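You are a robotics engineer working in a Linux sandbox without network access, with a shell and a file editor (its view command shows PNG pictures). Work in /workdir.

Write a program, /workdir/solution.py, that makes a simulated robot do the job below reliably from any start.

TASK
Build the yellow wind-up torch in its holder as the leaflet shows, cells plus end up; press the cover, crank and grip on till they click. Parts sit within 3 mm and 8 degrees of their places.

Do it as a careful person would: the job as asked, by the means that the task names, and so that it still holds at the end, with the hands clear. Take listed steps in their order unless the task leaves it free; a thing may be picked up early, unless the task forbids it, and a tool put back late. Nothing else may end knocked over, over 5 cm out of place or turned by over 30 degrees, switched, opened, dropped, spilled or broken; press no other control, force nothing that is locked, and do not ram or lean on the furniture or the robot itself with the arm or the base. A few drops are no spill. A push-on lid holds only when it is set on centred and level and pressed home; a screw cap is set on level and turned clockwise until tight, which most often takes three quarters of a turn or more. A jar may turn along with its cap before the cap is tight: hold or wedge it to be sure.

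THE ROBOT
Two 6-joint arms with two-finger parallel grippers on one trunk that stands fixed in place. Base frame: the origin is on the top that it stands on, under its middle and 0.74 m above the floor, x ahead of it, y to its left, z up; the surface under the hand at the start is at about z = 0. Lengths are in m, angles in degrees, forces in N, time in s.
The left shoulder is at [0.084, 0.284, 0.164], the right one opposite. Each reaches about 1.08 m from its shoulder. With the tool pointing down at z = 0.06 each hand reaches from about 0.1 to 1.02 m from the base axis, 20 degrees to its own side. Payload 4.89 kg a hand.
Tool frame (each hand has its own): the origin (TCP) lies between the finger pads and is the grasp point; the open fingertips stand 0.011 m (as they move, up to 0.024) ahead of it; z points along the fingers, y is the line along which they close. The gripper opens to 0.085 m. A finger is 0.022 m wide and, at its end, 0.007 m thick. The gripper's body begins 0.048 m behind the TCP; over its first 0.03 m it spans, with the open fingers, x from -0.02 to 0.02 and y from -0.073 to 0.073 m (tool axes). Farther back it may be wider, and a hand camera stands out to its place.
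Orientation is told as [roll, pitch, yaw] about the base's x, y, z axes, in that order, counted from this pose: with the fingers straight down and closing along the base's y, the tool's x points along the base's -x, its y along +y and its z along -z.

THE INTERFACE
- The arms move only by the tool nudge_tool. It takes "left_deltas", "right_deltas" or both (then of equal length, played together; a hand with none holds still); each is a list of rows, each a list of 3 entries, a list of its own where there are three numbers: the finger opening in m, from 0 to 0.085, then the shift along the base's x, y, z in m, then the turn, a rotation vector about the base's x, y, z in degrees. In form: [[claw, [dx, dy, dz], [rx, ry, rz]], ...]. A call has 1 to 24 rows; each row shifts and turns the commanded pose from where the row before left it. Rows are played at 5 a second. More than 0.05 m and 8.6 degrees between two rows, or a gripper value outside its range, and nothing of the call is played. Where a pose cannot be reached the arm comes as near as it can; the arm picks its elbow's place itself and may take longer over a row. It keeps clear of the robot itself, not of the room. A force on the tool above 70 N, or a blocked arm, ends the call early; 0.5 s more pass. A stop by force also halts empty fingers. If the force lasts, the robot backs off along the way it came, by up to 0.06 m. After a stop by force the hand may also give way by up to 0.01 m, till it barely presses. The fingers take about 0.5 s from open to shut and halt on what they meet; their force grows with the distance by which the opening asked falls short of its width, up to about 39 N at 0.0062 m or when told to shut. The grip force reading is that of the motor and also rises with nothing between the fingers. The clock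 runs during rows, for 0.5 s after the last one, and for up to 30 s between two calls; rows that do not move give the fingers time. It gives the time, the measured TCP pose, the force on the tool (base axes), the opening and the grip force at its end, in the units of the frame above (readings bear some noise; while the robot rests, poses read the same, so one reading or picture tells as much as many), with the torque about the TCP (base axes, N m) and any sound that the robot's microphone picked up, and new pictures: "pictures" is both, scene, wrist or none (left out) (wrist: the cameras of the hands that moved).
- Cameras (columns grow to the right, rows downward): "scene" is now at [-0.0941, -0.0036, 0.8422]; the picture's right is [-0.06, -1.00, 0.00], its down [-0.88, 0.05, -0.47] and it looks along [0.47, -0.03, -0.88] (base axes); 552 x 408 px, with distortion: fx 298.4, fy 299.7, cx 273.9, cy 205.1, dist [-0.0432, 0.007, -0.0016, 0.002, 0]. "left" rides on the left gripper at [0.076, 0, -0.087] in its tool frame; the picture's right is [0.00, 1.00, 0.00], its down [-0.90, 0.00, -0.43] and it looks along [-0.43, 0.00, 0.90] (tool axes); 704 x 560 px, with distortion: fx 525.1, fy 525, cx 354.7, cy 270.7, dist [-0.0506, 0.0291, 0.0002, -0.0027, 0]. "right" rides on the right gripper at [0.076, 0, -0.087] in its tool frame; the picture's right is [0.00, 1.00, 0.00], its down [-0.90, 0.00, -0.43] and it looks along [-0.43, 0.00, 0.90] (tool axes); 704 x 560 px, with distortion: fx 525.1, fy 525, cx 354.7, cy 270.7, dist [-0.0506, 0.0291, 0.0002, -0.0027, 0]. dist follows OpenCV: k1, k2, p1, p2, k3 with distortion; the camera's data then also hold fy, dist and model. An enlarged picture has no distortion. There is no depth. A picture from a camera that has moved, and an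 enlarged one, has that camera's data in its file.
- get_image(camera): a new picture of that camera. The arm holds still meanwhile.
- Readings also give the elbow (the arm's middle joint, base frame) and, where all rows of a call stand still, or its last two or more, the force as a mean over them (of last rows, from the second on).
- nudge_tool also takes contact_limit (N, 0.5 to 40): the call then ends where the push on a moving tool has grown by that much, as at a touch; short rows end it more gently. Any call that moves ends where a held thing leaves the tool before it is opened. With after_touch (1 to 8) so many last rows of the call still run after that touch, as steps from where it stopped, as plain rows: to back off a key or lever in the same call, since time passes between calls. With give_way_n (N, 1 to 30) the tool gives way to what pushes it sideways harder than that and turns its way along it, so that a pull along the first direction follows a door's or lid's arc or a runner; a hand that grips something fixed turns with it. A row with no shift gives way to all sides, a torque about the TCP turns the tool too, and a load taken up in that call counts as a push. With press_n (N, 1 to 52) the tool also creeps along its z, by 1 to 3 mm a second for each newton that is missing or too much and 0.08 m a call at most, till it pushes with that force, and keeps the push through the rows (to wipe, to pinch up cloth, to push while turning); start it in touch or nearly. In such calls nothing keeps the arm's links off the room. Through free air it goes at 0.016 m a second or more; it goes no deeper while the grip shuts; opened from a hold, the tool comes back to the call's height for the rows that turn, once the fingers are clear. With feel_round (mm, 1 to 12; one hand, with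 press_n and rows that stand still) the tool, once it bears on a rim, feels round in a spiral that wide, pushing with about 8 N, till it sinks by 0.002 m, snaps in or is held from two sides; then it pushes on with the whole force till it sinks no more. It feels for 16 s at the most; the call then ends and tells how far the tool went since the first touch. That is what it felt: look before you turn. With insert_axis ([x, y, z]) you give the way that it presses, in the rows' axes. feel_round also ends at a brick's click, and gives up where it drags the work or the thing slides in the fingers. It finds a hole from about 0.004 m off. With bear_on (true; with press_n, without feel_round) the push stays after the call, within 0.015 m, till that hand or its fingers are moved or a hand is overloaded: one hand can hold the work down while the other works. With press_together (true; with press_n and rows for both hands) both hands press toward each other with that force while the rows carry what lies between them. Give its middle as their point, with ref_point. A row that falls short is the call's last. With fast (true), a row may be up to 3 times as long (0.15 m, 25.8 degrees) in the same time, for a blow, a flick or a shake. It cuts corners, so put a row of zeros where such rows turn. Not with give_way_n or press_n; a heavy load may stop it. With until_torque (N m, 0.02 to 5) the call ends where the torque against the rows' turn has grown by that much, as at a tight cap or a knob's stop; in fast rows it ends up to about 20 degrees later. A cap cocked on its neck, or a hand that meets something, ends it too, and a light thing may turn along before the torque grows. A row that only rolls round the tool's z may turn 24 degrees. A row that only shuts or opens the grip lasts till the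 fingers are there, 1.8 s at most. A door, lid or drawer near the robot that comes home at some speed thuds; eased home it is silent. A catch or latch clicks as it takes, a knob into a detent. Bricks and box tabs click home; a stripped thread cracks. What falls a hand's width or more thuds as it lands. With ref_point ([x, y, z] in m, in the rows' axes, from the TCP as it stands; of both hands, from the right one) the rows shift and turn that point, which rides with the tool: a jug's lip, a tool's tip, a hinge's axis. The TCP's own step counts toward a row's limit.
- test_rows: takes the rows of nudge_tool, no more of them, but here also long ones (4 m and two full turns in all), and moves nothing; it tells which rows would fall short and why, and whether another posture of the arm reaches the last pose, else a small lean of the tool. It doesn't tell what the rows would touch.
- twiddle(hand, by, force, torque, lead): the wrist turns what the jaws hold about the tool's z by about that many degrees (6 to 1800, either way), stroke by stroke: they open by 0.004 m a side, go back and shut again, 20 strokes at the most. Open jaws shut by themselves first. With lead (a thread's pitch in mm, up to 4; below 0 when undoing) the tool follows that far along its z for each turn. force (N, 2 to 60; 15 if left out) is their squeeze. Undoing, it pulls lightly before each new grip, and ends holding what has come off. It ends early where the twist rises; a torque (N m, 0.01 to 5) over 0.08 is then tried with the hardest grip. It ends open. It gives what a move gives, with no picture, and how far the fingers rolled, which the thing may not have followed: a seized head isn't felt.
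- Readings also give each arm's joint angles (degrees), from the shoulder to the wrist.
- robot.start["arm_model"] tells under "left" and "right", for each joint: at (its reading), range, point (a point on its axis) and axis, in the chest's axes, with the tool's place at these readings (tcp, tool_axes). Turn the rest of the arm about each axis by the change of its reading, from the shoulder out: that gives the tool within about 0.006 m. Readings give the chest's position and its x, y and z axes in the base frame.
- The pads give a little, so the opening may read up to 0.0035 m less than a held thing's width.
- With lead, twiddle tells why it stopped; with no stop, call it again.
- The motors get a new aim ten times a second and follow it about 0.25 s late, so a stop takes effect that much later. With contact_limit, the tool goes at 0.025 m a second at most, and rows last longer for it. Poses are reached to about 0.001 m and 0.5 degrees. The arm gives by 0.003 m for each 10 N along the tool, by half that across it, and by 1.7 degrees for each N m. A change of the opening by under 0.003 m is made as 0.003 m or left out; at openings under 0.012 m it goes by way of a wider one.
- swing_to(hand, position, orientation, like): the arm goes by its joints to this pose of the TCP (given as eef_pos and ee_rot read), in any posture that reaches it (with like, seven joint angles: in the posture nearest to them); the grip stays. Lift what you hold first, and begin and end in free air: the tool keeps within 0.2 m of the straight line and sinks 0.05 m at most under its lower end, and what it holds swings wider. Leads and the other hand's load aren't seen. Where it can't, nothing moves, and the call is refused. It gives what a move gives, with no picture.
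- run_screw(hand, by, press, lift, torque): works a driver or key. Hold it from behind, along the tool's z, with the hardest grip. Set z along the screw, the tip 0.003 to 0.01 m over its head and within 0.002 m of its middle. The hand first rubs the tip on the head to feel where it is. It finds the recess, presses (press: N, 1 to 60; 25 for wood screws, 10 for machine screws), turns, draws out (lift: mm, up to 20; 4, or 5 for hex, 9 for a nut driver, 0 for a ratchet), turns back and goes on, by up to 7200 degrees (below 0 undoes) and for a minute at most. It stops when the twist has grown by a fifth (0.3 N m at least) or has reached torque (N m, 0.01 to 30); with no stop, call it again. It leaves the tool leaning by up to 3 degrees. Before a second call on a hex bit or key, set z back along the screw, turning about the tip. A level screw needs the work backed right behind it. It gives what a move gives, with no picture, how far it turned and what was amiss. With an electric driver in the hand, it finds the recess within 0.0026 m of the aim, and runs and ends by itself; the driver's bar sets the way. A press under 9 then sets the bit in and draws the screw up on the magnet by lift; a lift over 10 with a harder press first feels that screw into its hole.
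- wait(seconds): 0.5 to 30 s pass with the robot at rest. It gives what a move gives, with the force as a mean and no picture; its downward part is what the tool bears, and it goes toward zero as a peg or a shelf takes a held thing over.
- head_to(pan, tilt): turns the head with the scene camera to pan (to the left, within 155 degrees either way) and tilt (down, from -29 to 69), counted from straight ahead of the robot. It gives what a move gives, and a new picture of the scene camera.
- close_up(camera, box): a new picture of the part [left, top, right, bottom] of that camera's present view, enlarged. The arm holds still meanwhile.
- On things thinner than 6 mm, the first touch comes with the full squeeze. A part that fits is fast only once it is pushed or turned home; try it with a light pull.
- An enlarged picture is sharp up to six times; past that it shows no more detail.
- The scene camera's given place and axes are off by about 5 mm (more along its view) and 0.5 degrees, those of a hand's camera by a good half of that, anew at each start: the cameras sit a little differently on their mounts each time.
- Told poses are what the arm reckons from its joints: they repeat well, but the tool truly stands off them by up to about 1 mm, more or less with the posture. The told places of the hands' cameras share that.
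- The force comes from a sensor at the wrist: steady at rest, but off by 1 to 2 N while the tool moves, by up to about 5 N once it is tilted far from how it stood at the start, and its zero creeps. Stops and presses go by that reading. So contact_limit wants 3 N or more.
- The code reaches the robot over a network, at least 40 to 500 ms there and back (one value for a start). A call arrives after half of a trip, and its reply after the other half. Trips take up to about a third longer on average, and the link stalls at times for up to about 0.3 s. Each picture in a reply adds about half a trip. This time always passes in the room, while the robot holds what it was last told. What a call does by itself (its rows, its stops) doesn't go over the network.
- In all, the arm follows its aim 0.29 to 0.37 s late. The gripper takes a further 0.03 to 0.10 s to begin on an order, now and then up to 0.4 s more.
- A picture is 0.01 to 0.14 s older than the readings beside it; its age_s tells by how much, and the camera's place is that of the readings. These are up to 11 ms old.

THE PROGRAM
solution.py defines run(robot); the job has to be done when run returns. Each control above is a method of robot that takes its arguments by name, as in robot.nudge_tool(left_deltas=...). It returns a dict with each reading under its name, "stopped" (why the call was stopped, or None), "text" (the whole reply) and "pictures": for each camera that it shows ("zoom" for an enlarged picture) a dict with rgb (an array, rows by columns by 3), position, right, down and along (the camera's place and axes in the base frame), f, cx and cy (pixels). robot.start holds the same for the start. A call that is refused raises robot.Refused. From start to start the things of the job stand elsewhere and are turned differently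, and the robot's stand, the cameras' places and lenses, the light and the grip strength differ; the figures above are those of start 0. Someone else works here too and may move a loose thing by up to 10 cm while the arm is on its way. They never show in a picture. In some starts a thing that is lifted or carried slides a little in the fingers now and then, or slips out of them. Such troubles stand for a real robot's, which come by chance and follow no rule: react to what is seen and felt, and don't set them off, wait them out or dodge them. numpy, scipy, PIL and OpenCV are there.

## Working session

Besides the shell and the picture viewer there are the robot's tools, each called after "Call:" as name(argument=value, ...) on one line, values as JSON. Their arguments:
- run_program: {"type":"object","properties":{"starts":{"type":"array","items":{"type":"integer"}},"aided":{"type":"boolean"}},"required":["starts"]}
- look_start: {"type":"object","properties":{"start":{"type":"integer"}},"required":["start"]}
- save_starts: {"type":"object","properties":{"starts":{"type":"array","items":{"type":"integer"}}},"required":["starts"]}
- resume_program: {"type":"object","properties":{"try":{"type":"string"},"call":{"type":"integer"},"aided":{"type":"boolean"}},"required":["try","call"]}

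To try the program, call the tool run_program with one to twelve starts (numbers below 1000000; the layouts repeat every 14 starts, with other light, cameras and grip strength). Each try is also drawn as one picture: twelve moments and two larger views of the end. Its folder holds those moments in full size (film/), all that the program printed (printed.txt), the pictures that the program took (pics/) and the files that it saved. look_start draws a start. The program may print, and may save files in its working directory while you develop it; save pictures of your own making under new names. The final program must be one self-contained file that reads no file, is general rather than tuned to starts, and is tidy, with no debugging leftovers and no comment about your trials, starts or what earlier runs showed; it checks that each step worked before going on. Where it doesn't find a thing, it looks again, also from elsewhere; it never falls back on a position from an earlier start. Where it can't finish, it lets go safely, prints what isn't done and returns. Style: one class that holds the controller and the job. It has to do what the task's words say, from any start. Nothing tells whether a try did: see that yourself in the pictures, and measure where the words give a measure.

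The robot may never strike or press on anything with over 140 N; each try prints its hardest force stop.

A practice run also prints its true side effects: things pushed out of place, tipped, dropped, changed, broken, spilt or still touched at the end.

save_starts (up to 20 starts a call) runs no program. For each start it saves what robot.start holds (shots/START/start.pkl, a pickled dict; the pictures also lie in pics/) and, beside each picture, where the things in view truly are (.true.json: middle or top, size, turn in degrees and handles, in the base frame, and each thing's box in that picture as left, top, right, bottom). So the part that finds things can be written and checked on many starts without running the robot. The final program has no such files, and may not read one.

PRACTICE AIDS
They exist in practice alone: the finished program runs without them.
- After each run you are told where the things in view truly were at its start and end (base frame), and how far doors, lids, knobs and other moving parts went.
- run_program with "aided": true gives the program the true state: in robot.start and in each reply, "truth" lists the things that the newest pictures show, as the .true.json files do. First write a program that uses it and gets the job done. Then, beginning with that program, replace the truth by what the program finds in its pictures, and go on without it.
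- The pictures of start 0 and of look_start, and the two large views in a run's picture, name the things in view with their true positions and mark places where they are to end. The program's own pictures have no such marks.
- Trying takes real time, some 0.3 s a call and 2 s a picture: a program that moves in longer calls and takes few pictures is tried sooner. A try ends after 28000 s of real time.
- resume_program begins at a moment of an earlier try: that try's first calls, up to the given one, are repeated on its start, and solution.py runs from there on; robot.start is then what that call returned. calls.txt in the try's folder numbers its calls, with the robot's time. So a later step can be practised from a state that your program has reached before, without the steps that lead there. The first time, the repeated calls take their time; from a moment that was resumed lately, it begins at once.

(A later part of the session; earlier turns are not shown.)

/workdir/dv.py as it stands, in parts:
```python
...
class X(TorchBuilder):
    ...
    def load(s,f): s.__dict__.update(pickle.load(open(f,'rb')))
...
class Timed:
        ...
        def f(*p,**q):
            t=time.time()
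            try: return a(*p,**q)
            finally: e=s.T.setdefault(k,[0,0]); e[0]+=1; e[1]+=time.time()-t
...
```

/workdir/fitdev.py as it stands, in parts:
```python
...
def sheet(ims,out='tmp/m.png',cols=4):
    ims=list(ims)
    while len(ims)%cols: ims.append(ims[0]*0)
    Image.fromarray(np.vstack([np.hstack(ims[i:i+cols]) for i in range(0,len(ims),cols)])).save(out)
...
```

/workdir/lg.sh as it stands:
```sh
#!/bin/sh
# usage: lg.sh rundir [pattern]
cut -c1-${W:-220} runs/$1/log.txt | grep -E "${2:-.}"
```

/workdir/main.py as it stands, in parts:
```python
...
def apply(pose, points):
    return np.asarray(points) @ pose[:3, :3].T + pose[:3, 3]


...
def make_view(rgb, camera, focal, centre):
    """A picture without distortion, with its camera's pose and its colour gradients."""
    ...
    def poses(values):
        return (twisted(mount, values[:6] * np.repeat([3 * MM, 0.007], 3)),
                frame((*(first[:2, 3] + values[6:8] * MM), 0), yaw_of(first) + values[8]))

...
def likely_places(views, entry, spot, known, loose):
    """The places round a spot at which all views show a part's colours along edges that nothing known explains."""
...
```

Call:
run_program(starts=[42,43,44,45,46,47,48,49,50,51,52,53], aided=true)

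```text
start 42: the program ran to its end; ended at 1604 s after 701 calls; force stops 0; side effects: none; picture: runs/027_start42/film.png
truly, at the start (base frame, m): bottom case middle [0.267, 0.268, 0.016], turned -87.0 degrees; dynamo middle [0.151, 0.136, 0.01], turned -91.0 degrees; white gear middle [0.198, 0.127, 0.006], turned -83.0 degrees; blue gear middle [0.053, 0.172, 0.006], turned -63.0 degrees; switch board middle [0.004, -0.151, 0.018], turned -74.0 degrees; triple reflector middle [0.197, -0.217, 0.013], turned -111.0 degrees; flat lens middle [0.015, -0.189, 0.018], turned -74.0 degrees; top cover middle [0.267, -0.309, 0.014], turned -87.0 degrees; gear carton middle [0.53, 0.44, 0.065], turned -87.0 degrees; dynamo carton middle [0.54, -0.41, 0.05], turned -94.0 degrees; leaflet middle [0.427, 0.084, 0.133], turned -88.0 degrees
truly, at the end (base frame, m): bottom case middle [0.22, 0.074, 0.024], turned -84.0 degrees; short cell middle [0.087, 0.081, 0.009], turned -103.0 degrees; short cell middle [0.25, 0.132, 0.009], turned -34.0 degrees; dynamo middle [0.151, 0.136, 0.01], turned -91.0 degrees; white gear middle [0.198, 0.128, 0.006], turned -83.0 degrees; blue gear middle [0.053, 0.172, 0.006], turned -63.0 degrees; red gear middle [0.157, 0.295, 0.013], turned -104.0 degrees; switch board middle [0.004, -0.151, 0.018], turned -74.0 degrees; push button middle [0.132, -0.159, 0.009], turned -124.0 degrees; triple reflector middle [0.197, -0.217, 0.013], turned -111.0 degrees; flat lens middle [0.015, -0.189, 0.018], turned -74.0 degrees; top cover middle [0.267, -0.309, 0.014], turned -87.0 degrees; crank arm middle [0.075, -0.316, 0.008], turned -15.0 degrees; crank grip middle [0.069, -0.202, 0.008], turned -87.0 degrees
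truly, parts that move: sample box inner wall turns from 90 (shut) to 0 (open) degrees: 0 at the start, 0 to 0 on the way, 0 at the end; sample box wall top turns from 90 (shut) to 0 (open) degrees: -0 at the start, -0 to -0 on the way, -0 at the end; sample box right front ear turns from 90 (shut) to 0 (open) degrees: -0 at the start, -0 to -0 on the way, -0 at the end; sample box left front ear turns from 90 (shut) to 0 (open) degrees: -0 at the start, -0 to -0 on the way, -0 at the end; sample box front wall turns from 90 (shut) to 0 (open) degrees: -0 at the start, -0 to -0 on the way, -0 at the end; sample box right side turns from 90 (shut) to 0 (open) degrees: 0 at the start, 0 to 0 on the way, 0 at the end
Stopped: the case is nowhere to be seen.
Not fitted: case, cell 1, cell 2, cell 3, dynamo, white gear, blue gear, red gear, board, button, lens, reflector, cover, crank, grip.

start 43: the program ran to its end; ended at 1612 s after 723 calls; force stops 0; side effects: none; picture: runs/027_start43/film.png
truly, at the start (base frame, m): bottom case middle [0.281, 0.231, 0.016], turned -86.0 degrees; dynamo middle [0.07, 0.092, 0.01], turned -114.0 degrees; white gear middle [0.012, 0.142, 0.006], turned -120.0 degrees; blue gear middle [0.108, 0.167, 0.006], turned -85.0 degrees; switch board middle [0.045, -0.101, 0.018], turned -122.0 degrees; triple reflector middle [0.11, -0.221, 0.013], turned -100.0 degrees; flat lens middle [0.023, -0.135, 0.018], turned -122.0 degrees; top cover middle [0.231, -0.256, 0.014], turned -88.0 degrees; leaflet middle [0.428, 0.041, 0.133], turned -90.0 degrees; gear carton middle [0.53, 0.44, 0.065], turned -87.0 degrees; dynamo carton middle [0.54, -0.41, 0.05], turned -94.0 degrees
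truly, at the end (base frame, m): bottom case middle [0.238, 0.304, 0.016], turned -87.0 degrees; short cell middle [0.255, 0.081, 0.009], turned -89.0 degrees; short cell middle [0.169, 0.136, 0.009], turned -5.0 degrees; dynamo middle [0.07, 0.092, 0.01], turned -114.0 degrees; white gear middle [0.012, 0.142, 0.006], turned -120.0 degrees; blue gear middle [0.108, 0.167, 0.006], turned -85.0 degrees; red gear middle [0.107, 0.285, 0.013], turned -91.0 degrees; switch board middle [0.045, -0.101, 0.018], turned -122.0 degrees; push button middle [0.256, -0.141, 0.009], turned -79.0 degrees; triple reflector middle [0.11, -0.221, 0.013], turned -100.0 degrees; flat lens middle [0.023, -0.135, 0.018], turned -122.0 degrees; top cover middle [0.231, -0.256, 0.014], turned -88.0 degrees; crank arm middle [0.098, -0.312, 0.008], turned -52.0 degrees; crank grip middle [0.292, -0.199, 0.008], turned -95.0 degrees
truly, parts that move: sample box inner wall turns from 90 (shut) to 0 (open) degrees: 0 at the start, 0 to 0 on the way, 0 at the end; sample box wall top turns from 90 (shut) to 0 (open) degrees: -0 at the start, -0 to -0 on the way, -0 at the end; sample box right front ear turns from 90 (shut) to 0 (open) degrees: -0 at the start, -0 to -0 on the way, -0 at the end; sample box left front ear turns from 90 (shut) to 0 (open) degrees: -0 at the start, -0 to -0 on the way, -0 at the end; sample box front wall turns from 90 (shut) to 0 (open) degrees: -0 at the start, -0 to -0 on the way, -0 at the end
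Stopped: the case is nowhere to be seen.
Not fitted: case, cell 1, cell 2, cell 3, dynamo, white gear, blue gear, red gear, board, button, lens, reflector, cover, crank, grip.

start 44: the program ran to its end; ended at 312 s after 162 calls; force stops 0; side effects: none; picture: runs/027_start44/film.png
truly, at the start (base frame, m): bottom case middle [0.257, 0.267, 0.016], turned -82.0 degrees; short cell middle [0.193, 0.216, 0.009], turned -40.0 degrees; short cell middle [0.18, 0.164, 0.009], turned -23.0 degrees; dynamo middle [0.109, 0.158, 0.01], turned -98.0 degrees; white gear middle [0.083, 0.228, 0.006], turned -72.0 degrees; blue gear middle [0.024, 0.133, 0.006], turned -103.0 degrees; switch board middle [0.043, -0.153, 0.018], turned -118.0 degrees; triple reflector middle [0.156, -0.229, 0.013], turned -83.0 degrees; flat lens middle [0.024, -0.188, 0.018], turned -118.0 degrees; top cover middle [0.252, -0.281, 0.014], turned -114.0 degrees; crank grip middle [0.096, -0.229, 0.008], turned -99.0 degrees; leaflet middle [0.44, -0.059, 0.133], turned -95.0 degrees; gear carton middle [0.53, 0.44, 0.065], turned -87.0 degrees; dynamo carton middle [0.54, -0.41, 0.05], turned -94.0 degrees
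truly, at the end (base frame, m): bottom case middle [0.165, -0.012, 0.024], turned -90.0 degrees; short cell middle [0.23, -0.001, 0.007], turned -90.0 degrees; short cell middle [0.193, 0.216, 0.009], turned -40.0 degrees; short cell middle [0.18, 0.164, 0.009], turned -23.0 degrees; dynamo middle [0.109, 0.158, 0.01], turned -98.0 degrees; white gear middle [0.083, 0.228, 0.006], turned -72.0 degrees; blue gear middle [0.024, 0.133, 0.006], turned -103.0 degrees; red gear middle [0.136, 0.288, 0.013], turned -76.0 degrees; switch board middle [0.043, -0.153, 0.018], turned -118.0 degrees; push button middle [0.105, -0.177, 0.009], turned -77.0 degrees; triple reflector middle [0.156, -0.229, 0.013], turned -83.0 degrees; flat lens middle [0.024, -0.188, 0.018], turned -118.0 degrees; top cover middle [0.252, -0.281, 0.014], turned -114.0 degrees; crank arm middle [0.077, -0.298, 0.008], turned -6.0 degrees; crank grip middle [0.096, -0.229, 0.008], turned -99.0 degrees
Stopped: no arm can get at the cell 1.
Not fitted: cell 1, cell 2, cell 3, dynamo, white gear, blue gear, red gear, board, button, lens, reflector, cover, crank, grip.

start 45: the simulator could not run this start; take another

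start 46: the program did not end by itself; ended at 417 s after 197 calls; force stops 0; side effects: none; picture: runs/027_start46/film.png
truly, at the start (base frame, m): bottom case middle [0.031, -0.145, 0.016], turned 110.0 degrees; dynamo middle [0.265, -0.029, 0.01], turned 98.0 degrees; white gear middle [0.187, -0.256, 0.006], turned 68.0 degrees; blue gear middle [0.312, -0.001, 0.006], turned 83.0 degrees; red gear middle [0.314, -0.246, 0.013], turned 76.0 degrees; switch board middle [0.306, 0.137, 0.018], turned 104.0 degrees; triple reflector middle [0.233, 0.241, 0.013], turned 71.0 degrees; flat lens middle [0.296, 0.176, 0.018], turned 104.0 degrees; top cover middle [0.043, 0.186, 0.014], turned 84.0 degrees; crank arm middle [0.3, 0.234, 0.008], turned 135.0 degrees; slotted rest middle [0.301, 0.157, 0.005], turned 104.0 degrees
truly, at the end (base frame, m): bottom case middle [0.135, 0.013, 0.024], turned 90.0 degrees; short cell middle [0.137, -0.023, 0.022], turned 90.0 degrees; short cell middle [0.133, -0.164, 0.009], turned 138.0 degrees; short cell middle [0.119, 0.037, 0.02], turned 143.0 degrees; dynamo middle [0.265, -0.029, 0.01], turned 98.0 degrees; white gear middle [0.187, -0.256, 0.006], turned 68.0 degrees; blue gear middle [0.312, -0.001, 0.006], turned 83.0 degrees; switch board middle [0.306, 0.137, 0.018], turned 104.0 degrees; push button middle [0.21, 0.094, 0.009], turned 68.0 degrees; triple reflector middle [0.233, 0.241, 0.013], turned 71.0 degrees; flat lens middle [0.296, 0.176, 0.018], turned 104.0 degrees; top cover middle [0.043, 0.186, 0.014], turned 84.0 degrees; crank arm middle [0.3, 0.234, 0.008], turned 135.0 degrees; slotted rest middle [0.301, 0.157, 0.005], turned 104.0 degrees; leaflet middle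 [-0.179, 0.032, 0.133], turned 92.0 degrees

start 47: the program ran to its end; ended at 1717 s after 699 calls; force stops 0; side effects: none; picture: runs/027_start47/film.png
truly, at the start (base frame, m): bottom case middle [0.26, 0.199, 0.016], turned -99.0 degrees; dynamo middle [0.024, 0.078, 0.01], turned -107.0 degrees; white gear middle [0.072, 0.139, 0.006], turned -65.0 degrees; blue gear middle [0.172, 0.203, 0.006], turned -95.0 degrees; red gear middle [0.015, 0.242, 0.013], turned -58.0 degrees; switch board middle [0.03, -0.084, 0.018], turned -98.0 degrees; triple reflector middle [0.037, -0.191, 0.013], turned -77.0 degrees; flat lens middle [0.025, -0.124, 0.018], turned -98.0 degrees; top cover middle [0.283, -0.169, 0.014], turned -91.0 degrees; crank arm middle [0.17, -0.206, 0.008], turned -22.0 degrees; crank grip middle [0.158, -0.302, 0.008], turned -82.0 degrees; leaflet middle [0.443, -0.054, 0.133], turned -87.0 degrees; gear carton middle [0.53, 0.44, 0.065], turned -87.0 degrees; dynamo carton middle [0.54, -0.41, 0.05], turned -94.0 degrees; adapter middle [0.253, 0.566, 0.011], turned 4.0 degrees
truly, at the end (base frame, m): bottom case middle [0.26, 0.199, 0.016], turned -99.0 degrees; short cell middle [0.305, 0.064, 0.009], turned -64.0 degrees; short cell middle [0.152, 0.145, 0.009], turned 40.0 degrees; dynamo middle [0.024, 0.078, 0.01], turned -107.0 degrees; white gear middle [0.072, 0.139, 0.006], turned -65.0 degrees; blue gear middle [0.172, 0.203, 0.006], turned -95.0 degrees; red gear middle [0.015, 0.242, 0.013], turned -58.0 degrees; switch board middle [0.03, -0.084, 0.018], turned -98.0 degrees; push button middle [0.223, -0.153, 0.009], turned -105.0 degrees; triple reflector middle [0.037, -0.191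, 0.013], turned -77.0 degrees; flat lens middle [0.025, -0.124, 0.018], turned -98.0 degrees; top cover middle [0.283, -0.169, 0.014], turned -91.0 degrees; crank arm middle [0.17, -0.206, 0.008], turned -22.0 degrees; crank grip middle [0.158, -0.302, 0.008], turned -82.0 degrees
truly, parts that move: sample box inner wall turns from 90 (shut) to 0 (open) degrees: 0 at the start, 0 to 0 on the way, 0 at the end; sample box left front ear turns from 90 (shut) to 0 (open) degrees: -0 at the start, -0 to -0 on the way, -0 at the end; sample box wall top turns from 90 (shut) to 0 (open) degrees: -0 at the start, -0 to -0 on the way, -0 at the end; sample box front wall turns from 90 (shut) to 0 (open) degrees: -0 at the start, -0 to -0 on the way, -0 at the end; sample box right front ear turns from 90 (shut) to 0 (open) degrees: -0 at the start, -0 to -0 on the way, -0 at the end
Stopped: the case is nowhere to be seen.
Not fitted: case, cell 1, cell 2, cell 3, dynamo, white gear, blue gear, red gear, board, button, lens, reflector, cover, crank, grip.

start 48: the program ran to its end; ended at 1730 s after 739 calls; force stops 0; side effects: none; picture: runs/027_start48/film.png
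truly, at the start (base frame, m): bottom case middle [0.273, 0.268, 0.016], turned -99.0 degrees; short cell middle [0.261, 0.027, 0.009], turned -92.0 degrees; short cell middle [0.175, 0.144, 0.009], turned -36.0 degrees; short cell middle [0.302, 0.136, 0.009], turned -19.0 degrees; dynamo middle [0.254, 0.139, 0.01], turned -56.0 degrees; white gear middle [0.023, 0.111, 0.006], turned -52.0 degrees; blue gear middle [0.098, 0.135, 0.006], turned -101.0 degrees; switch board middle [-0.014, -0.147, 0.018], turned -91.0 degrees; triple reflector middle [0.193, -0.217, 0.013], turned -104.0 degrees; flat lens middle [-0.014, -0.187, 0.018], turned -91.0 degrees; top cover middle [0.276, -0.2, 0.014], turned -94.0 degrees; crank grip middle [0.214, -0.305, 0.008], turned -84.0 degrees; gear carton middle [0.53, 0.44, 0.065], turned -87.0 degrees; leaflet middle [0.464, -0.052, 0.133], turned -98.0 degrees; dynamo carton middle [0.54, -0.41, 0.05], turned -94.0 degrees
truly, at the end (base frame, m): bottom case middle [0.22, 0.08, 0.024], turned -83.0 degrees; short cell middle [0.261, 0.027, 0.009], turned -92.0 degrees; short cell middle [0.171, 0.146, 0.009], turned -34.0 degrees; short cell middle [0.302, 0.136, 0.009], turned -19.0 degrees; dynamo middle [0.254, 0.139, 0.01], turned -56.0 degrees; white gear middle [0.023, 0.111, 0.006], turned -52.0 degrees; blue gear middle [0.098, 0.135, 0.006], turned -101.0 degrees; red gear middle [0.087, 0.275, 0.013], turned -73.0 degrees; switch board middle [-0.014, -0.147, 0.018], turned -91.0 degrees; push button middle [0.263, -0.026, 0.009], turned -56.0 degrees; triple reflector middle [0.193, -0.217, 0.013], turned -104.0 degrees; flat lens middle [-0.014, -0.187, 0.018], turned -91.0 degrees; top cover middle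 [0.276, -0.2, 0.014], turned -94.0 degrees; crank arm middle [0.022, -0.288, 0.008], turned -20.0 degrees; crank grip middle [0.214, -0.305, 0.008], turned -84.0 degrees
truly, parts that move: sample box inner wall turns from 90 (shut) to 0 (open) degrees: 0 at the start, 0 to 0 on the way, 0 at the end; sample box left front ear turns from 90 (shut) to 0 (open) degrees: -0 at the start, -0 to -0 on the way, -0 at the end
Stopped: the case is nowhere to be seen.
Not fitted: case, cell 1, cell 2, cell 3, dynamo, white gear, blue gear, red gear, board, button, lens, reflector, cover, crank, grip.

start 49: the program did not end by itself; ended at 419 s after 202 calls; force stops 0; side effects: none; picture: runs/027_start49/film.png
truly, at the start (base frame, m): bottom case middle [0.028, -0.251, 0.016], turned 78.0 degrees; dynamo middle [0.24, -0.035, 0.01], turned 78.0 degrees; white gear middle [0.169, -0.23, 0.006], turned 120.0 degrees; blue gear middle [0.301, -0.083, 0.006], turned 120.0 degrees; red gear middle [0.258, -0.264, 0.013], turned 109.0 degrees; switch board middle [0.254, 0.055, 0.018], turned 55.0 degrees; triple reflector middle [0.186, 0.199, 0.013], turned 90.0 degrees; flat lens middle [0.277, 0.088, 0.018], turned 55.0 degrees; top cover middle [0.034, 0.147, 0.014], turned 70.0 degrees; crank arm middle [0.137, 0.25, 0.008], turned 172.0 degrees; crank grip middle [0.219, 0.258, 0.008], turned 107.0 degrees; slotted rest middle [0.266, 0.071, 0.005], turned 55.0 degrees
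truly, at the end (base frame, m): bottom case middle [0.135, 0.012, 0.024], turned 90.0 degrees; short cell middle [0.119, 0.037, 0.02], turned 65.0 degrees; short cell middle [0.255, -0.057, 0.007], turned 41.0 degrees; dynamo middle [0.24, -0.035, 0.01], turned 78.0 degrees; white gear middle [0.169, -0.23, 0.006], turned 120.0 degrees; blue gear middle [0.301, -0.083, 0.006], turned 120.0 degrees; red gear middle [0.258, -0.264, 0.013], turned 109.0 degrees; switch board middle [0.254, 0.055, 0.018], turned 55.0 degrees; triple reflector middle [0.186, 0.199, 0.013], turned 90.0 degrees; flat lens middle [0.277, 0.088, 0.018], turned 55.0 degrees; top cover middle [0.034, 0.147, 0.014], turned 70.0 degrees; crank arm middle [0.137, 0.25, 0.008], turned 172.0 degrees; slotted rest middle [0.266, 0.071, 0.005], turned 55.0 degrees; leaflet middle [-0.173, 0.051, 0.133], turned 86.0 degrees
truly, parts that move: sample box inner wall turns from 90 (shut) to 0 (open) degrees: 0 at the start, 0 to 0 on the way, 0 at the end; sample box wall top turns from 90 (shut) to 0 (open) degrees: -0 at the start, -0 to -0 on the way, -0 at the end

start 50: the program ran to its end; ended at 1674 s after 732 calls; force stops 0; side effects: none; picture: runs/027_start50/film.png
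truly, at the start (base frame, m): bottom case middle [0.293, 0.26, 0.016], turned -123.0 degrees; dynamo middle [0.233, 0.145, 0.01], turned -102.0 degrees; white gear middle [-0.004, 0.203, 0.006], turned -101.0 degrees; blue gear middle [0.116, 0.146, 0.006], turned -59.0 degrees; switch board middle [0.007, -0.094, 0.018], turned -109.0 degrees; triple reflector middle [0.261, -0.089, 0.013], turned -82.0 degrees; flat lens middle [-0.006, -0.132, 0.018], turned -109.0 degrees; top cover middle [0.302, -0.205, 0.014], turned -70.0 degrees; crank arm middle [0.116, -0.308, 0.008], turned 1.0 degrees; leaflet middle [0.483, -0.071, 0.133], turned -91.0 degrees; gear carton middle [0.53, 0.44, 0.065], turned -87.0 degrees; adapter middle [0.253, 0.566, 0.011], turned 4.0 degrees; dynamo carton middle [0.54, -0.41, 0.05], turned -94.0 degrees
truly, at the end (base frame, m): bottom case middle [0.292, 0.237, 0.016], turned 0.0 degrees; short cell middle [0.251, 0.063, 0.009], turned -103.0 degrees; dynamo middle [0.233, 0.145, 0.01], turned -102.0 degrees; white gear middle [-0.004, 0.203, 0.006], turned -101.0 degrees; blue gear middle [0.116, 0.146, 0.006], turned -59.0 degrees; red gear middle [0.157, 0.288, 0.013], turned -57.0 degrees; switch board middle [0.007, -0.094, 0.018], turned -109.0 degrees; push button middle [0.226, -0.152, 0.009], turned -68.0 degrees; triple reflector middle [0.261, -0.089, 0.013], turned -82.0 degrees; flat lens middle [-0.006, -0.132, 0.018], turned -109.0 degrees; top cover middle [0.302, -0.205, 0.014], turned -70.0 degrees; crank arm middle [0.116, -0.308, 0.008], turned 1.0 degrees; crank grip middle [0.108, -0.21, 0.008], turned -93.0 degrees
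truly, parts that move: sample box inner wall turns from 90 (shut) to 0 (open) degrees: 0 at the start, 0 to 0 on the way, 0 at the end; sample box wall top turns from 90 (shut) to 0 (open) degrees: -0 at the start, -0 to -0 on the way, -0 at the end; sample box right front ear turns from 90 (shut) to 0 (open) degrees: -0 at the start, -0 to -0 on the way, -0 at the end; sample box left front ear turns from 90 (shut) to 0 (open) degrees: -0 at the start, -0 to -0 on the way, -0 at the end; sample box front wall turns from 90 (shut) to 0 (open) degrees: -0 at the start, -0 to -0 on the way, -0 at the end
Stopped: the case is nowhere to be seen.
Not fitted: case, cell 1, cell 2, cell 3, dynamo, white gear, blue gear, red gear, board, button, lens, reflector, cover, crank, grip.

start 51: the program ran to its end; ended at 1479 s after 700 calls; force stops 0; side effects: none; picture: runs/027_start51/film.png
truly, at the start (base frame, m): bottom case middle [0.299, 0.208, 0.016], turned -93.0 degrees; dynamo middle [0.241, 0.1, 0.01], turned -50.0 degrees; white gear middle [0.226, 0.221, 0.006], turned -95.0 degrees; blue gear middle [0.049, 0.077, 0.006], turned -69.0 degrees; red gear middle [0.02, 0.245, 0.013], turned -93.0 degrees; switch board middle [0.013, -0.11, 0.018], turned -88.0 degrees; triple reflector middle [0.174, -0.167, 0.013], turned -91.0 degrees; flat lens middle [0.014, -0.15, 0.018], turned -88.0 degrees; top cover middle [0.24, -0.285, 0.014], turned -85.0 degrees; crank arm middle [0.103, -0.192, 0.008], turned 6.0 degrees; leaflet middle [0.474, 0.011, 0.133], turned -97.0 degrees; gear carton middle [0.53, 0.44, 0.065], turned -87.0 degrees; dynamo carton middle [0.54, -0.41, 0.05], turned -94.0 degrees
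truly, at the end (base frame, m): bottom case middle [0.182, 0.018, 0.03], turned -88.0 degrees; short cell middle [0.323, 0.026, 0.009], turned -104.0 degrees; short cell middle [0.167, 0.173, 0.009], turned -51.0 degrees; dynamo middle [0.241, 0.1, 0.01], turned -50.0 degrees; white gear middle [0.226, 0.221, 0.006], turned -95.0 degrees; blue gear middle [0.049, 0.077, 0.006], turned -69.0 degrees; red gear middle [0.02, 0.245, 0.013], turned -93.0 degrees; switch board middle [0.013, -0.11, 0.018], turned -88.0 degrees; push button middle [0.226, -0.133, 0.009], turned -80.0 degrees; triple reflector middle [0.174, -0.167, 0.013], turned -91.0 degrees; flat lens middle [0.014, -0.15, 0.018], turned -88.0 degrees; top cover middle [0.24, -0.285, 0.014], turned -85.0 degrees; crank arm middle [0.103, -0.192, 0.008], turned 6.0 degrees; crank grip middle [0.049, -0.248, 0.008], turned -99.0 degrees
truly, parts that move: sample box inner wall turns from 90 (shut) to 0 (open) degrees: 0 at the start, 0 to 0 on the way, 0 at the end; sample box right front ear turns from 90 (shut) to 0 (open) degrees: -0 at the start, -0 to -0 on the way, -0 at the end; sample box wall top turns from 90 (shut) to 0 (open) degrees: -0 at the start, -0 to -0 on the way, -0 at the end; sample box left front ear turns from 90 (shut) to 0 (open) degrees: -0 at the start, -0 to -0 on the way, -0 at the end; sample box front wall turns from 90 (shut) to 0 (open) degrees: -0 at the start, -0 to -0 on the way, -0 at the end
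Stopped: the case is nowhere to be seen.
Not fitted: case, cell 1, cell 2, cell 3, dynamo, white gear, blue gear, red gear, board, button, lens, reflector, cover, crank, grip.

start 52: the program ran to its end; ended at 1845 s after 764 calls; force stops 0; side effects: none; picture: runs/027_start52/film.png
truly, at the start (base frame, m): bottom case middle [0.308, 0.109, 0.016], turned -55.0 degrees; dynamo middle [0.047, 0.086, 0.01], turned -73.0 degrees; white gear middle [0.151, 0.258, 0.006], turned -89.0 degrees; blue gear middle [0.143, 0.155, 0.006], turned -74.0 degrees; red gear middle [-0.015, 0.16, 0.013], turned -74.0 degrees; switch board middle [0.044, -0.175, 0.018], turned -122.0 degrees; triple reflector middle [0.152, -0.26, 0.013], turned -94.0 degrees; flat lens middle [0.023, -0.209, 0.018], turned -122.0 degrees; top cover middle [0.291, -0.179, 0.014], turned -89.0 degrees; crank arm middle [-0.002, -0.268, 0.008], turned -17.0 degrees; gear carton middle [0.53, 0.44, 0.065], turned -87.0 degrees; leaflet middle [0.509, 0.019, 0.133], turned -92.0 degrees; dynamo carton middle [0.54, -0.41, 0.05], turned -94.0 degrees; adapter middle [0.253, 0.566, 0.011], turned 4.0 degrees
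truly, at the end (base frame, m): bottom case middle [0.262, 0.068, 0.016], turned -68.0 degrees; short cell middle [0.19, 0.142, 0.009], turned -53.0 degrees; short cell middle [0.096, 0.164, 0.009], turned 3.0 degrees; dynamo middle [0.047, 0.086, 0.01], turned -73.0 degrees; white gear middle [0.151, 0.258, 0.006], turned -89.0 degrees; blue gear middle [0.143, 0.155, 0.006], turned -74.0 degrees; red gear middle [-0.015, 0.16, 0.013], turned -74.0 degrees; switch board middle [0.044, -0.175, 0.018], turned -122.0 degrees; push button middle [0.066, -0.037, 0.009], turned -89.0 degrees; triple reflector middle [0.152, -0.26, 0.013], turned -94.0 degrees; flat lens middle [0.023, -0.209, 0.018], turned -122.0 degrees; top cover middle [0.291, -0.179, 0.014], turned -89.0 degrees; crank arm middle [-0.002, -0.268, 0.008], turned -17.0 degrees; crank grip middle [0.281, -0.285, 0.008], turned -70.0 degrees
truly, parts that move: sample box inner wall turns from 90 (shut) to 0 (open) degrees: 0 at the start, 0 to 0 on the way, 0 at the end; sample box wall top turns from 90 (shut) to 0 (open) degrees: -0 at the start, -0 to -0 on the way, -0 at the end; sample box left front ear turns from 90 (shut) to 0 (open) degrees: -0 at the start, -0 to -0 on the way, -0 at the end; sample box front wall turns from 90 (shut) to 0 (open) degrees: -0 at the start, -0 to -0 on the way, -0 at the end; sample box right front ear turns from 90 (shut) to 0 (open) degrees: -0 at the start, -0 to -0 on the way, -0 at the end
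Stopped: the case is nowhere to be seen.
Not fitted: case, cell 1, cell 2, cell 3, dynamo, white gear, blue gear, red gear, board, button, lens, reflector, cover, crank, grip.

start 53: the program ran to its end; ended at 1616 s after 706 calls; force stops 0; side effects: none; picture: runs/027_start53/film.png
truly, at the start (base frame, m): bottom case middle [0.277, 0.244, 0.016], turned -76.0 degrees; dynamo middle [0.121, 0.139, 0.01], turned -100.0 degrees; white gear middle [0.05, 0.244, 0.006], turned -95.0 degrees; blue gear middle [0.061, 0.139, 0.006], turned -96.0 degrees; red gear middle [-0.002, 0.231, 0.013], turned -91.0 degrees; switch board middle [0.026, -0.108, 0.018], turned -96.0 degrees; triple reflector middle [0.154, -0.22, 0.013], turned -115.0 degrees; flat lens middle [0.022, -0.148, 0.018], turned -96.0 degrees; top cover middle [0.298, -0.195, 0.014], turned -91.0 degrees; leaflet middle [0.447, -0.002, 0.133], turned -92.0 degrees; gear carton middle [0.53, 0.44, 0.065], turned -87.0 degrees; dynamo carton middle [0.54, -0.41, 0.05], turned -94.0 degrees
truly, at the end (base frame, m): bottom case middle [0.277, 0.244, 0.016], turned -76.0 degrees; short cell middle [0.219, 0.118, 0.009], turned -106.0 degrees; short cell middle [0.183, 0.164, 0.009], turned -67.0 degrees; short cell middle [0.12, 0.267, 0.009], turned 19.0 degrees; dynamo middle [0.121, 0.139, 0.01], turned -100.0 degrees; white gear middle [0.05, 0.244, 0.006], turned -95.0 degrees; blue gear middle [0.061, 0.139, 0.006], turned -96.0 degrees; red gear middle [-0.002, 0.231, 0.013], turned -91.0 degrees; switch board middle [0.026, -0.108, 0.018], turned -96.0 degrees; push button middle [0.222, -0.204, 0.009], turned -65.0 degrees; triple reflector middle [0.154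, -0.22, 0.013], turned -115.0 degrees; flat lens middle [0.022, -0.148, 0.018], turned -96.0 degrees; top cover middle [0.298, -0.195, 0.014], turned -91.0 degrees; crank arm middle [0.093, -0.316, 0.008], turned -17.0 degrees; crank grip middle [0.162, -0.323, 0.008], turned -91.0 degrees
truly, parts that move: sample box inner wall turns from 90 (shut) to 0 (open) degrees: 0 at the start, 0 to 0 on the way, 0 at the end; sample box right front ear turns from 90 (shut) to 0 (open) degrees: -0 at the start, -0 to -0 on the way, -0 at the end; sample box wall top turns from 90 (shut) to 0 (open) degrees: -0 at the start, -0 to -0 on the way, -0 at the end; sample box front wall turns from 90 (shut) to 0 (open) degrees: -0 at the start, -0 to -0 on the way, -0 at the end; sample box left front ear turns from 90 (shut) to 0 (open) degrees: -0 at the start, -0 to -0 on the way, -0 at the end
Stopped: the case is nowhere to be seen.
Not fitted: case, cell 1, cell 2, cell 3, dynamo, white gear, blue gear, red gear, board, button, lens, reflector, cover, crank, grip.
```

```bash
cd /workdir && for r in 42 47 53; do echo "--- $r"; W=170 ./lg.sh 027_start$r | sed -n '12,36p'; done; for r in 46 49; do echo "--- $r"; tail -5 runs/027_start$r/log.txt | cut -c1-200; cat runs/027_start$r/printed.txt | tail -5; done
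```

```text
--- 42
54 == case ('right', False) cost 3.18 seating True [0.0 0.0 22.0 y180.0 t0.0] [165.1 -12.1 8.0 y-90.0 t0.0]
72   7 sight_host holder score 0.79 [165.2 -9.5 0.0 y-89.9 t0.0]
72   host alone [-0.0 0.0 0.0 y0.0 t0.0] 0.79
78   8 take case score 0.77 [267.1 268.4 0.0 y-86.9 t0.0]
87 width 56.0 [-0.2 -1.   3.5]
87   9 sight_hold case score 0.72 [267.6 268.3 0.0 y-86.9 t0.0]
87   in hand [-0.3 -0.0 -22.3 y-180.0 t0.0] bias [0.0 0.0 0.1 y-0.0 t0.2]
98 DROPPED case [180.9 33.0 42.9 y-88.9 t0.1]
117   10 wide views 3 case [180.95  32.98   0.  ]
134   11 close views 3 case [225.95  38.98  16.  ]
134   12 hunt case score 0.15 [186.0 77.1 37.8 y103.3 t88.3]
166   13 stock MISSING ['case', 'white gear'] cover [267.9 -309.9 -0.0 y-86.5 t0.0] rest [9.9 -170.1 -0.0 y-73.9 t0.0] board [4.2 -150.9 4.0 y-74.2 t0.0] lens [15.6 -189.
221   14 wide views 3 case [222.92  74.27  -0.  ]
238   15 close views 3 case [222.92  50.27   7.  ]
238   16 hunt case score 0.15 [187.9 68.0 34.2 y104.2 t88.7]
268   17 wide views 1 case [431.13 301.64  -0.  ]
291   18 wide views 3 case [40. 72.  0.]
301   19 close views 2 case [-44.  -3.  10.]
301   20 hunt case score 0.12 [-64.7 -23.7 -13.6 y131.9 t116.4]
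337 travel failed no path [   177.75    -31.11     70.        0.    90000.   178668.15]
361 pads 0.69 [3.0 -2.8 -0.8 y0.1 t0.1]
361   21 calibrate holder score 0.69 [165.2 -11.1 0.3 y-89.7 t0.1]
361   22 calibrate holder score 0.55 [165.3 -11.3 -0.2 y-89.8 t0.2]
361   23 calibrate holder score 0.55 [165.4 -10.9 0.2 y-89.8 t0.2]
361   24 calibrate holder score 0.55 [165.3 -11.4 0.2 y-89.8 t0.1]
--- 47
92   7 stock MISSING [] cover [282.7 -170.3 -0.0 y-91.5 t0.0] case [257.1 196.2 0.0 y-98.8 t0.0] rest [26.9 -103.9 -0.0 y82.3 t0.0] board [29.7 -84.2 4.0 y82.1 t0.0] lens
151   8 wide views 3 case [257.14 196.19   0.  ]
168   9 close views 3 case [260.14 175.19   4.  ]
168   10 hunt case score 0.14 [276.2 157.5 58.5 y0.9 t133.2]
207   11 wide views 3 case [40. 72.  0.]
219   12 close views 2 case [-53.   0.  16.]
219   13 hunt case score 0.10 [-63.8 -18.7 -2.8 y-77.5 t116.5]
252 travel failed no path [   177.35    -31.85     70.        0.    90000.   178760.5 ]
277 pads 0.68 [1.0 0.7 0.3 y-0.1 t0.1]
277   14 calibrate holder score 0.71 [164.9 -9.9 0.1 y-90.1 t0.0]
277   15 calibrate holder score 0.67 [164.5 -10.0 -0.3 y-90.0 t0.1]
277   16 calibrate holder score 0.73 [165.0 -9.8 0.3 y-90.1 t0.2]
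277   17 calibrate holder score 0.60 [164.9 -9.6 -0.1 y-90.1 t0.1]
277   18 calibrate holder score 0.66 [165.2 -9.9 0.0 y-90.1 t0.0]
277 mount [-0.6 -0.9 -0.3 y-0.1 t0.1] holder [164.9 -9.8 0.0 y-90.1 t0.0]
299   19 wide views 3 case [ 40. -72.   0.]
320   20 close views 3 case [-41. -48.  55.]
320   21 hunt case score 0.06 [4.4 -57.5 37.1 y116.8 t118.6]
369   22 wide views 3 case [190. -72.   0.]
387   23 close views 3 case [301. -54.  55.]
387   24 hunt case score 0.11 [320.6 -106.4 80.4 y-101.6 t91.0]
420   25 close views 3 case [181.  48.  46.]
420   26 hunt case score 0.07 [231.4 13.8 43.2 y-80.5 t73.4]
458   27 close views 3 case [193. -90.   4.]
458   28 hunt case score 0.05 [217.4 -36.8 4.7 y90.2 t90.7]
--- 53
90   7 stock MISSING ['case'] cover [297.8 -195.9 -0.0 y-91.0 t0.0] rest [24.0 -127.6 -0.0 y83.7 t0.0] board [26.3 -107.5 4.0 y83.6 t0.0] lens [22.3 -147.6 4.0 y83.7 t0.0
140   8 wide views 3 case [274.79 237.    -0.  ]
157   9 close views 3 case [286.79 222.     7.  ]
157   10 hunt case score 0.11 [326.1 211.4 44.0 y1.8 t106.1]
186   11 wide views 1 case [470.84 459.39  -0.  ]
205   12 wide views 3 case [40. 72.  0.]
214   13 close views 2 case [-44.  -3.  10.]
214   14 hunt case score 0.14 [-60.2 3.6 64.6 y-158.4 t119.5]
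248   15 close views 3 case [127. -27.   4.]
248   16 hunt case score 0.06 [110.9 -29.5 42.2 y131.2 t120.7]
283 travel failed no path [   177.61    -31.45     70.        0.    90000.   178704.93]
306 pads 0.68 [-2.8 -1.0 -0.4 y-0.1 t0.2]
306   17 calibrate holder score 0.78 [165.0 -9.9 -0.1 y-90.0 t0.0]
306   18 calibrate holder score 0.75 [164.3 -10.5 -0.3 y-89.9 t0.2]
306   19 calibrate holder score 0.79 [164.8 -10.0 0.2 y-90.1 t0.2]
306   20 calibrate holder score 0.69 [164.5 -10.1 -0.1 y-90.1 t0.1]
306   21 calibrate holder score 0.74 [164.8 -9.7 -0.4 y-90.1 t0.1]
306 mount [1.4 2.4 0.4 y-0.2 t0.3] holder [164.6 -10.0 0.0 y-90.0 t0.0]
326   22 wide views 3 case [ 40. -72.   0.]
351   23 close views 3 case [-53. -54.  55.]
351   24 hunt case score 0.14 [-29.3 -35.5 74.7 y2.9 t103.7]
387   25 wide views 3 case [190. -72.   0.]
404   26 close views 3 case [226.  30.  55.]
404   27 hunt case score 0.09 [233.9 2.4 32.3 y90.4 t133.7]
438   28 close views 3 case [184. -87.   4.]
--- 46
381 width 14.1 [ 0.5  0.3 -0.3]
381   30 sight_hold cell 2 score 0.64 [173.4 -161.9 0.0 y0.0 t0.0]
381   in hand [-0.2 0.2 -33.1 y-40.2 t0.3] bias [-0.4 -0.3 0.7 y0.0 t0.2]
392 DROPPED cell 2 [154.5 1.9 51.6 y17.3 t0.2]
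416   31 wide views 3 cell 2 [154.5    1.88   0.  ]
--- 49
385 width 14.0 [-1.   0.7  1.6]
385   30 sight_hold cell 2 score 0.67 [120.9 -264.4 0.0 y-0.0 t0.0]
385   in hand [10.1 0.1 -34.3 y-90.0 t19.8] bias [-0.0 -0.0 0.3 y0.0 t0.4]
396 DROPPED cell 2 [140.0 -76.1 51.0 y-46.5 t5.2]
418   31 wide views 3 cell 2 [139.52 -76.74   0.  ]
```

```bash
cd /workdir && for r in 47 53; do echo "--- $r"; W=250 ./lg.sh 027_start$r | head -12; done; tail -3 runs/027_start46/calls.txt; ls runs/027_start46; cat runs/027_start46/printed.txt; W=200 ./lg.sh 027_start44 | tail -12; free -m
```

```text
--- 47
0 layout 5 ['cell 1', 'dynamo', 'red gear', 'lens', 'crank']
11 holder [171.5 -4.3 -0.2 y-89.6 t0.0] leaflet [358.0 -52.6 0.0 y2.5 t0.0]
38 travel failed no path [   183.98     17.38     80.        0.    90000.   177031.48]
56 pads 0.71 [1.7 -0.9 -1.4 y-0.0 t0.1]
56   1 calibrate holder score 0.78 [164.7 -10.1 0.1 y-90.0 t0.1]
56   2 calibrate holder score 0.75 [165.0 -10.2 0.4 y-90.0 t0.1]
56   3 calibrate holder score 0.72 [164.7 -10.4 -0.4 y-89.9 t0.2]
56   4 calibrate holder score 0.72 [164.8 -10.0 0.0 y-90.1 t0.1]
56   5 calibrate holder score 0.75 [165.0 -10.3 0.0 y-90.1 t0.1]
56 mount [1.0 -1.3 -1.8 y-0.1 t0.2] holder [164.9 -10.2 0.0 y-90.0 t0.0]
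56   6 stock MISSING ['case'] cover [282.8 -170.3 -0.0 y-91.4 t0.0] rest [27.0 -104.0 -0.0 y82.2 t0.0] board [29.9 -84.2 4.0 y82.1 t0.0] lens [24.7 -123.9 4.0 y82.1 t0.0] red gear [15.2 242.1 0.0 y-0.0 t0.0] blue gear [171.8 203.6 0.0 y-0.0 t0.0] whi
92   7 stock MISSING [] cover [282.7 -170.3 -0.0 y-91.5 t0.0] case [257.1 196.2 0.0 y-98.8 t0.0] rest [26.9 -103.9 -0.0 y82.3 t0.0] board [29.7 -84.2 4.0 y82.1 t0.0] lens [24.6 -123.9 4.0 y82.1 t0.0] red gear [15.1 242.2 0.0 y-0.0 t0.0] blue gear [17
--- 53
0 layout 11 ['cell 1', 'dynamo', 'red gear', 'lens', 'crank']
10 holder [161.2 -17.6 5.8 y-90.0 t0.0] leaflet [350.6 -5.9 0.0 y-1.4 t0.0]
36 travel failed no path [   173.65      4.04     80.        0.    90000.   177224.08]
53 pads 0.72 [-0.7 -0.1 -3.1 y-0.0 t0.0]
53   1 calibrate holder score 0.78 [165.1 -9.8 0.2 y-89.9 t0.1]
53   2 calibrate holder score 0.68 [165.3 -10.0 0.5 y-89.9 t0.1]
53   3 calibrate holder score 0.74 [164.9 -9.8 -0.5 y-89.8 t0.1]
53   4 calibrate holder score 0.72 [165.1 -9.8 -0.1 y-90.1 t0.0]
53   5 calibrate holder score 0.75 [165.1 -9.7 -0.1 y-90.0 t0.0]
53 mount [0.1 2.1 -2.4 y-0.0 t0.1] holder [165.1 -9.8 0.0 y-90.0 t0.0]
53   6 stock MISSING ['case'] cover [297.6 -195.8 -0.0 y-91.0 t0.0] rest [23.9 -127.6 -0.0 y83.8 t0.0] board [26.2 -107.6 4.0 y83.6 t0.0] lens [22.0 -147.5 4.0 y83.7 t0.0] red gear [-1.5 231.1 0.0 y-0.0 t0.0] blue gear [60.7 139.2 -0.0 y-0.0 t0.0] wh
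90   7 stock MISSING ['case'] cover [297.8 -195.9 -0.0 y-91.0 t0.0] rest [24.0 -127.6 -0.0 y83.7 t0.0] board [26.3 -107.5 4.0 y83.6 t0.0] lens [22.3 -147.6 4.0 y83.7 t0.0] red gear [-1.5 231.1 0.0 y-0.0 t0.0] blue gear [60.9 139.2 -0.0 y-0.0 t0.0] wh
195 414.4 s nudge_tool
196 415.9 s wait
197 416.3 s close_up
calls.txt
film
film.png
log.txt
pics
printed.txt
solution.py
state_case.pkl
state_cell1.pkl
state_cell2.pkl
state_dropcell2.pkl
state_lostcell2.pkl
v
158 DROPPED cell 1 [182.1 -38.2 51.1 y40.2 t0.4]
173   16 wide views 3 cell 1 [182.05 -38.17   0.  ]
197   17 close views 3 cell 1 [128.05 -20.17   4.  ]
197   18 hunt cell 1 score 0.35 [125.1 -23.6 7.6 y166.4 t91.8]
227   19 close views 3 cell 1 [137.05  39.83  19.  ]
227   20 hunt cell 1 score 0.38 [144.7 39.8 8.5 y-175.3 t81.1]
258   21 close views 3 cell 1 [164.05 -86.17  16.  ]
258   22 hunt cell 1 score 0.40 [167.2 -88.5 16.2 y-90.0 t160.6]
289   23 close views 3 cell 1 [194.05  33.83  16.  ]
289   24 hunt cell 1 score 0.42 [187.2 40.9 2.7 y-13.0 t50.3]
289 found cell 1 [187.2 40.9 2.7 y-11.8 t50.3] guided None
312 real time 456 cpu 63 {'swing_to': (10, 14), 'head_to': (1, 1), 'close_up': (40, 33), 'test_rows': (29, 35), 'nudge_tool': (55, 105), 'wait': (27, 21)}
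               total        used        free      shared  buff/cache   available
Mem:            3984         326        3696          13         170        3657
Swap:              0           0           0
```

```bash
cd /workdir && cat > hd.py <<'E'
import sys; sys.path.insert(0,'/workdir')
from dv import *
import dv,fitdev
def LS(f):
    if ':' in f: r,n=f.split(':'); f=glob.glob(f'/workdir/runs/{r}/v/{int(n):03d}_*.set')[0]
    d=pickle.load(open(f,'rb')); vs=[]
    for q in d['views']:
        v=make_view(cv2.imdecode(q['png'],1),q['camera'],q['focal'],q['centre']); v.hidden=[np.float64(h) for h in q['hidden']]; vs.append(v)
    d['views']=vs; d['f']=f; d=SimpleNamespace(**d); d.entry=KINDS[d.name]
    d.known={k:p for k,p in d.poses.items() if k!=d.name}
    d.others=cKDTree(np.vstack([apply(p,KINDS[k].cloud) for k,p in d.known.items()])); d.loose=[k for k in d.known if k not in ['holder',*d.built]]
    return d
def raw(v,S=480):
    im=v.rgb[::-1,::-1]; h,w=im.shape[:2]; k=S/max(h,w); im=cv2.resize(np.ascontiguousarray(im),(int(w*k),int(h*k)),interpolation=cv2.INTER_AREA)
    return np.pad(im,((0,S-im.shape[0]),(0,S-im.shape[1]),(0,0)))
if __name__=='__main__':
    ims=[]
    for a in sys.argv[1:]:
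        d=LS(a); ims+=[raw(v) for v in d.views]+[np.zeros((480,480,3),np.uint8)]*(3-len(d.views))
    sheet(ims,cols=3)
E
python hd.py 027_start42:10 027_start42:11 027_start46:31
```

```text
(no output)
```

View /workdir/tmp/m.png

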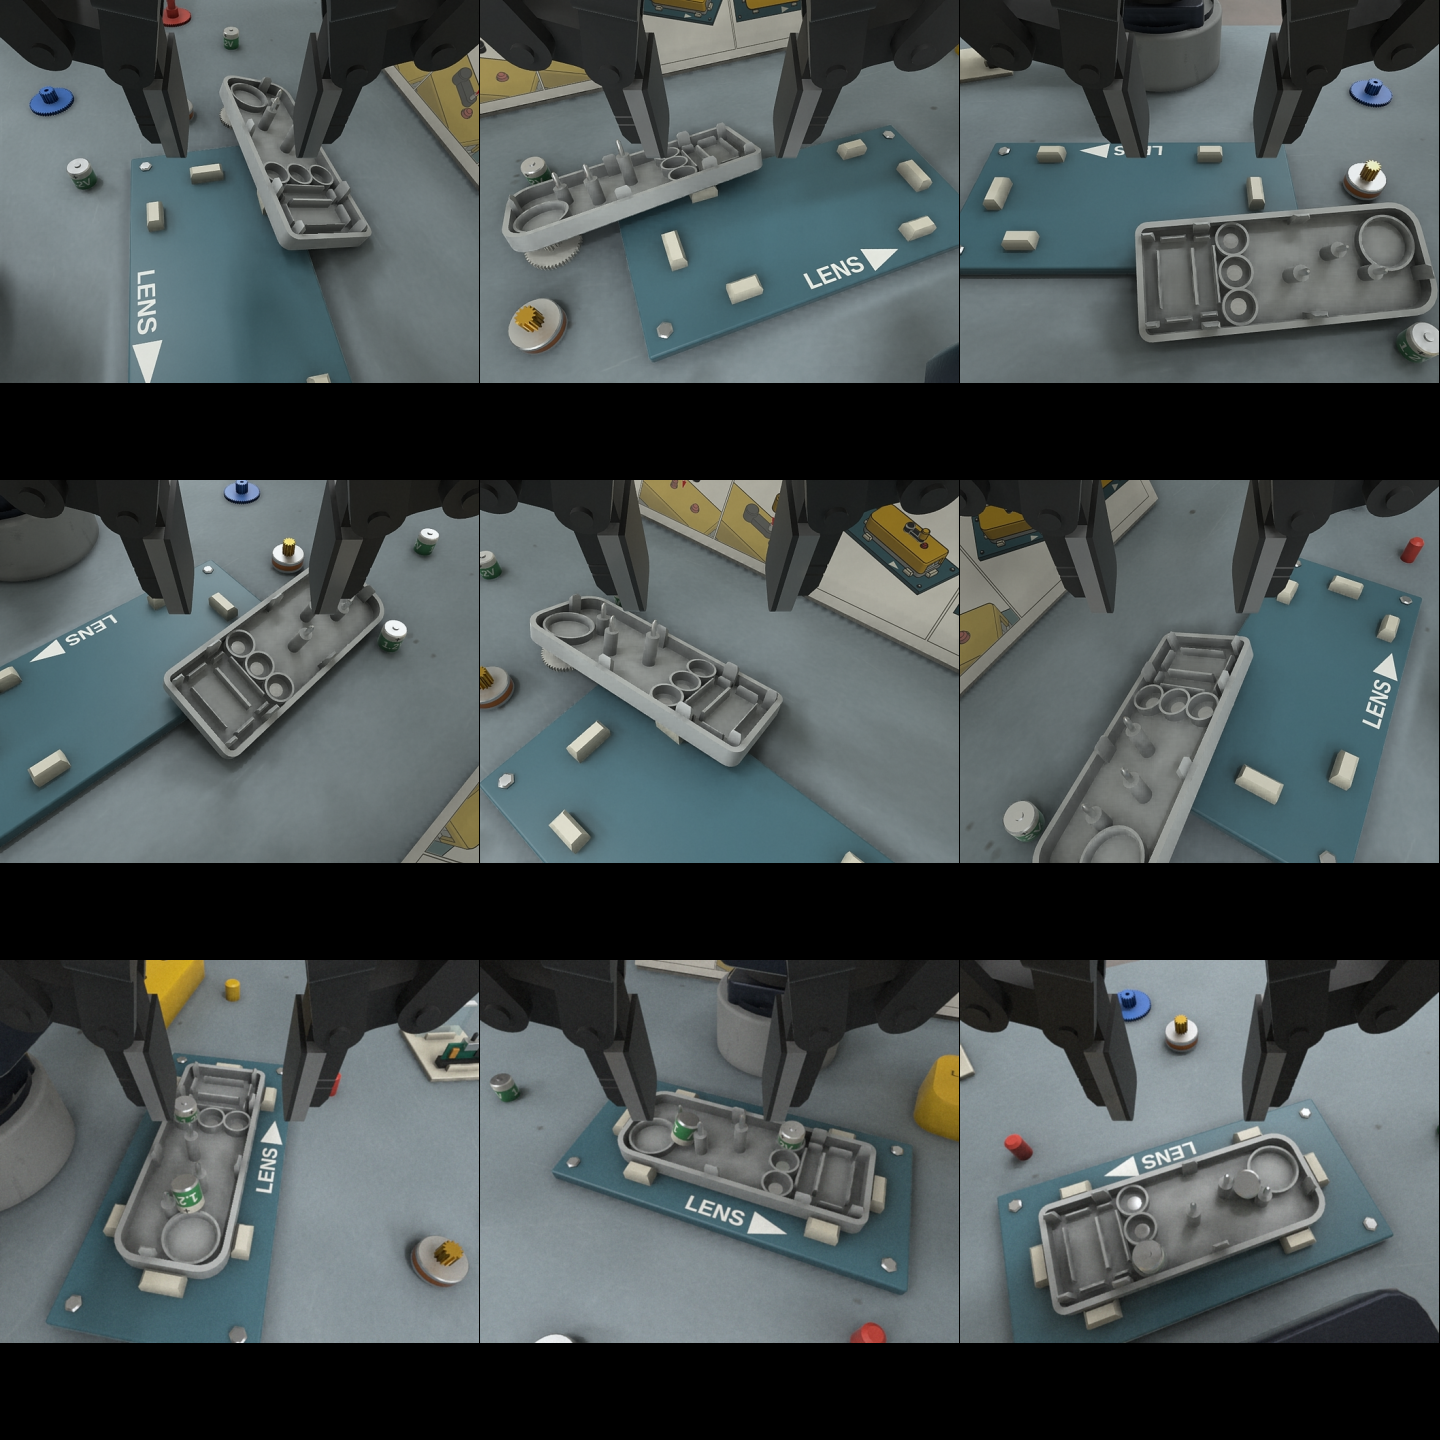

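```bash
cd /workdir && cat > tmp/h1.py <<'E'
import sys; sys.path.insert(0,'/workdir')
from hd import *
import resource
for a in sys.argv[1:]:
    d=LS(a); t=time.time(); print(a,[ (p*1000).round() for p in likely_places(d.views,d.entry,d.spot,d.known,d.loose)],time.time()-t,resource.getrusage(0).ru_maxrss/1000)
E
OMP_NUM_THREADS=1 timeout 200 python tmp/h1.py 027_start44:16 027_start46:31 027_start49:31; python hd.py 027_start44:16 027_start49:31
```

```text
027_start44:16 [array([128., -20.,   4.]), array([137.,  40.,  19.]), array([164., -86.,  16.]), array([194.,  34.,  16.])] 1.4999949932098389 857.984
027_start46:31 [array([173.,  17.,   7.]), array([164., -37.,  13.]), array([140., -25.,  25.]), array([164.,  65.,  16.])] 1.769355058670044 1053.744
027_start49:31 [array([167., -38.,  13.]), array([173.,  16.,   7.]), array([152.,  10.,  52.]), array([164.,  40.,  28.])] 1.5686769485473633 1053.744
```

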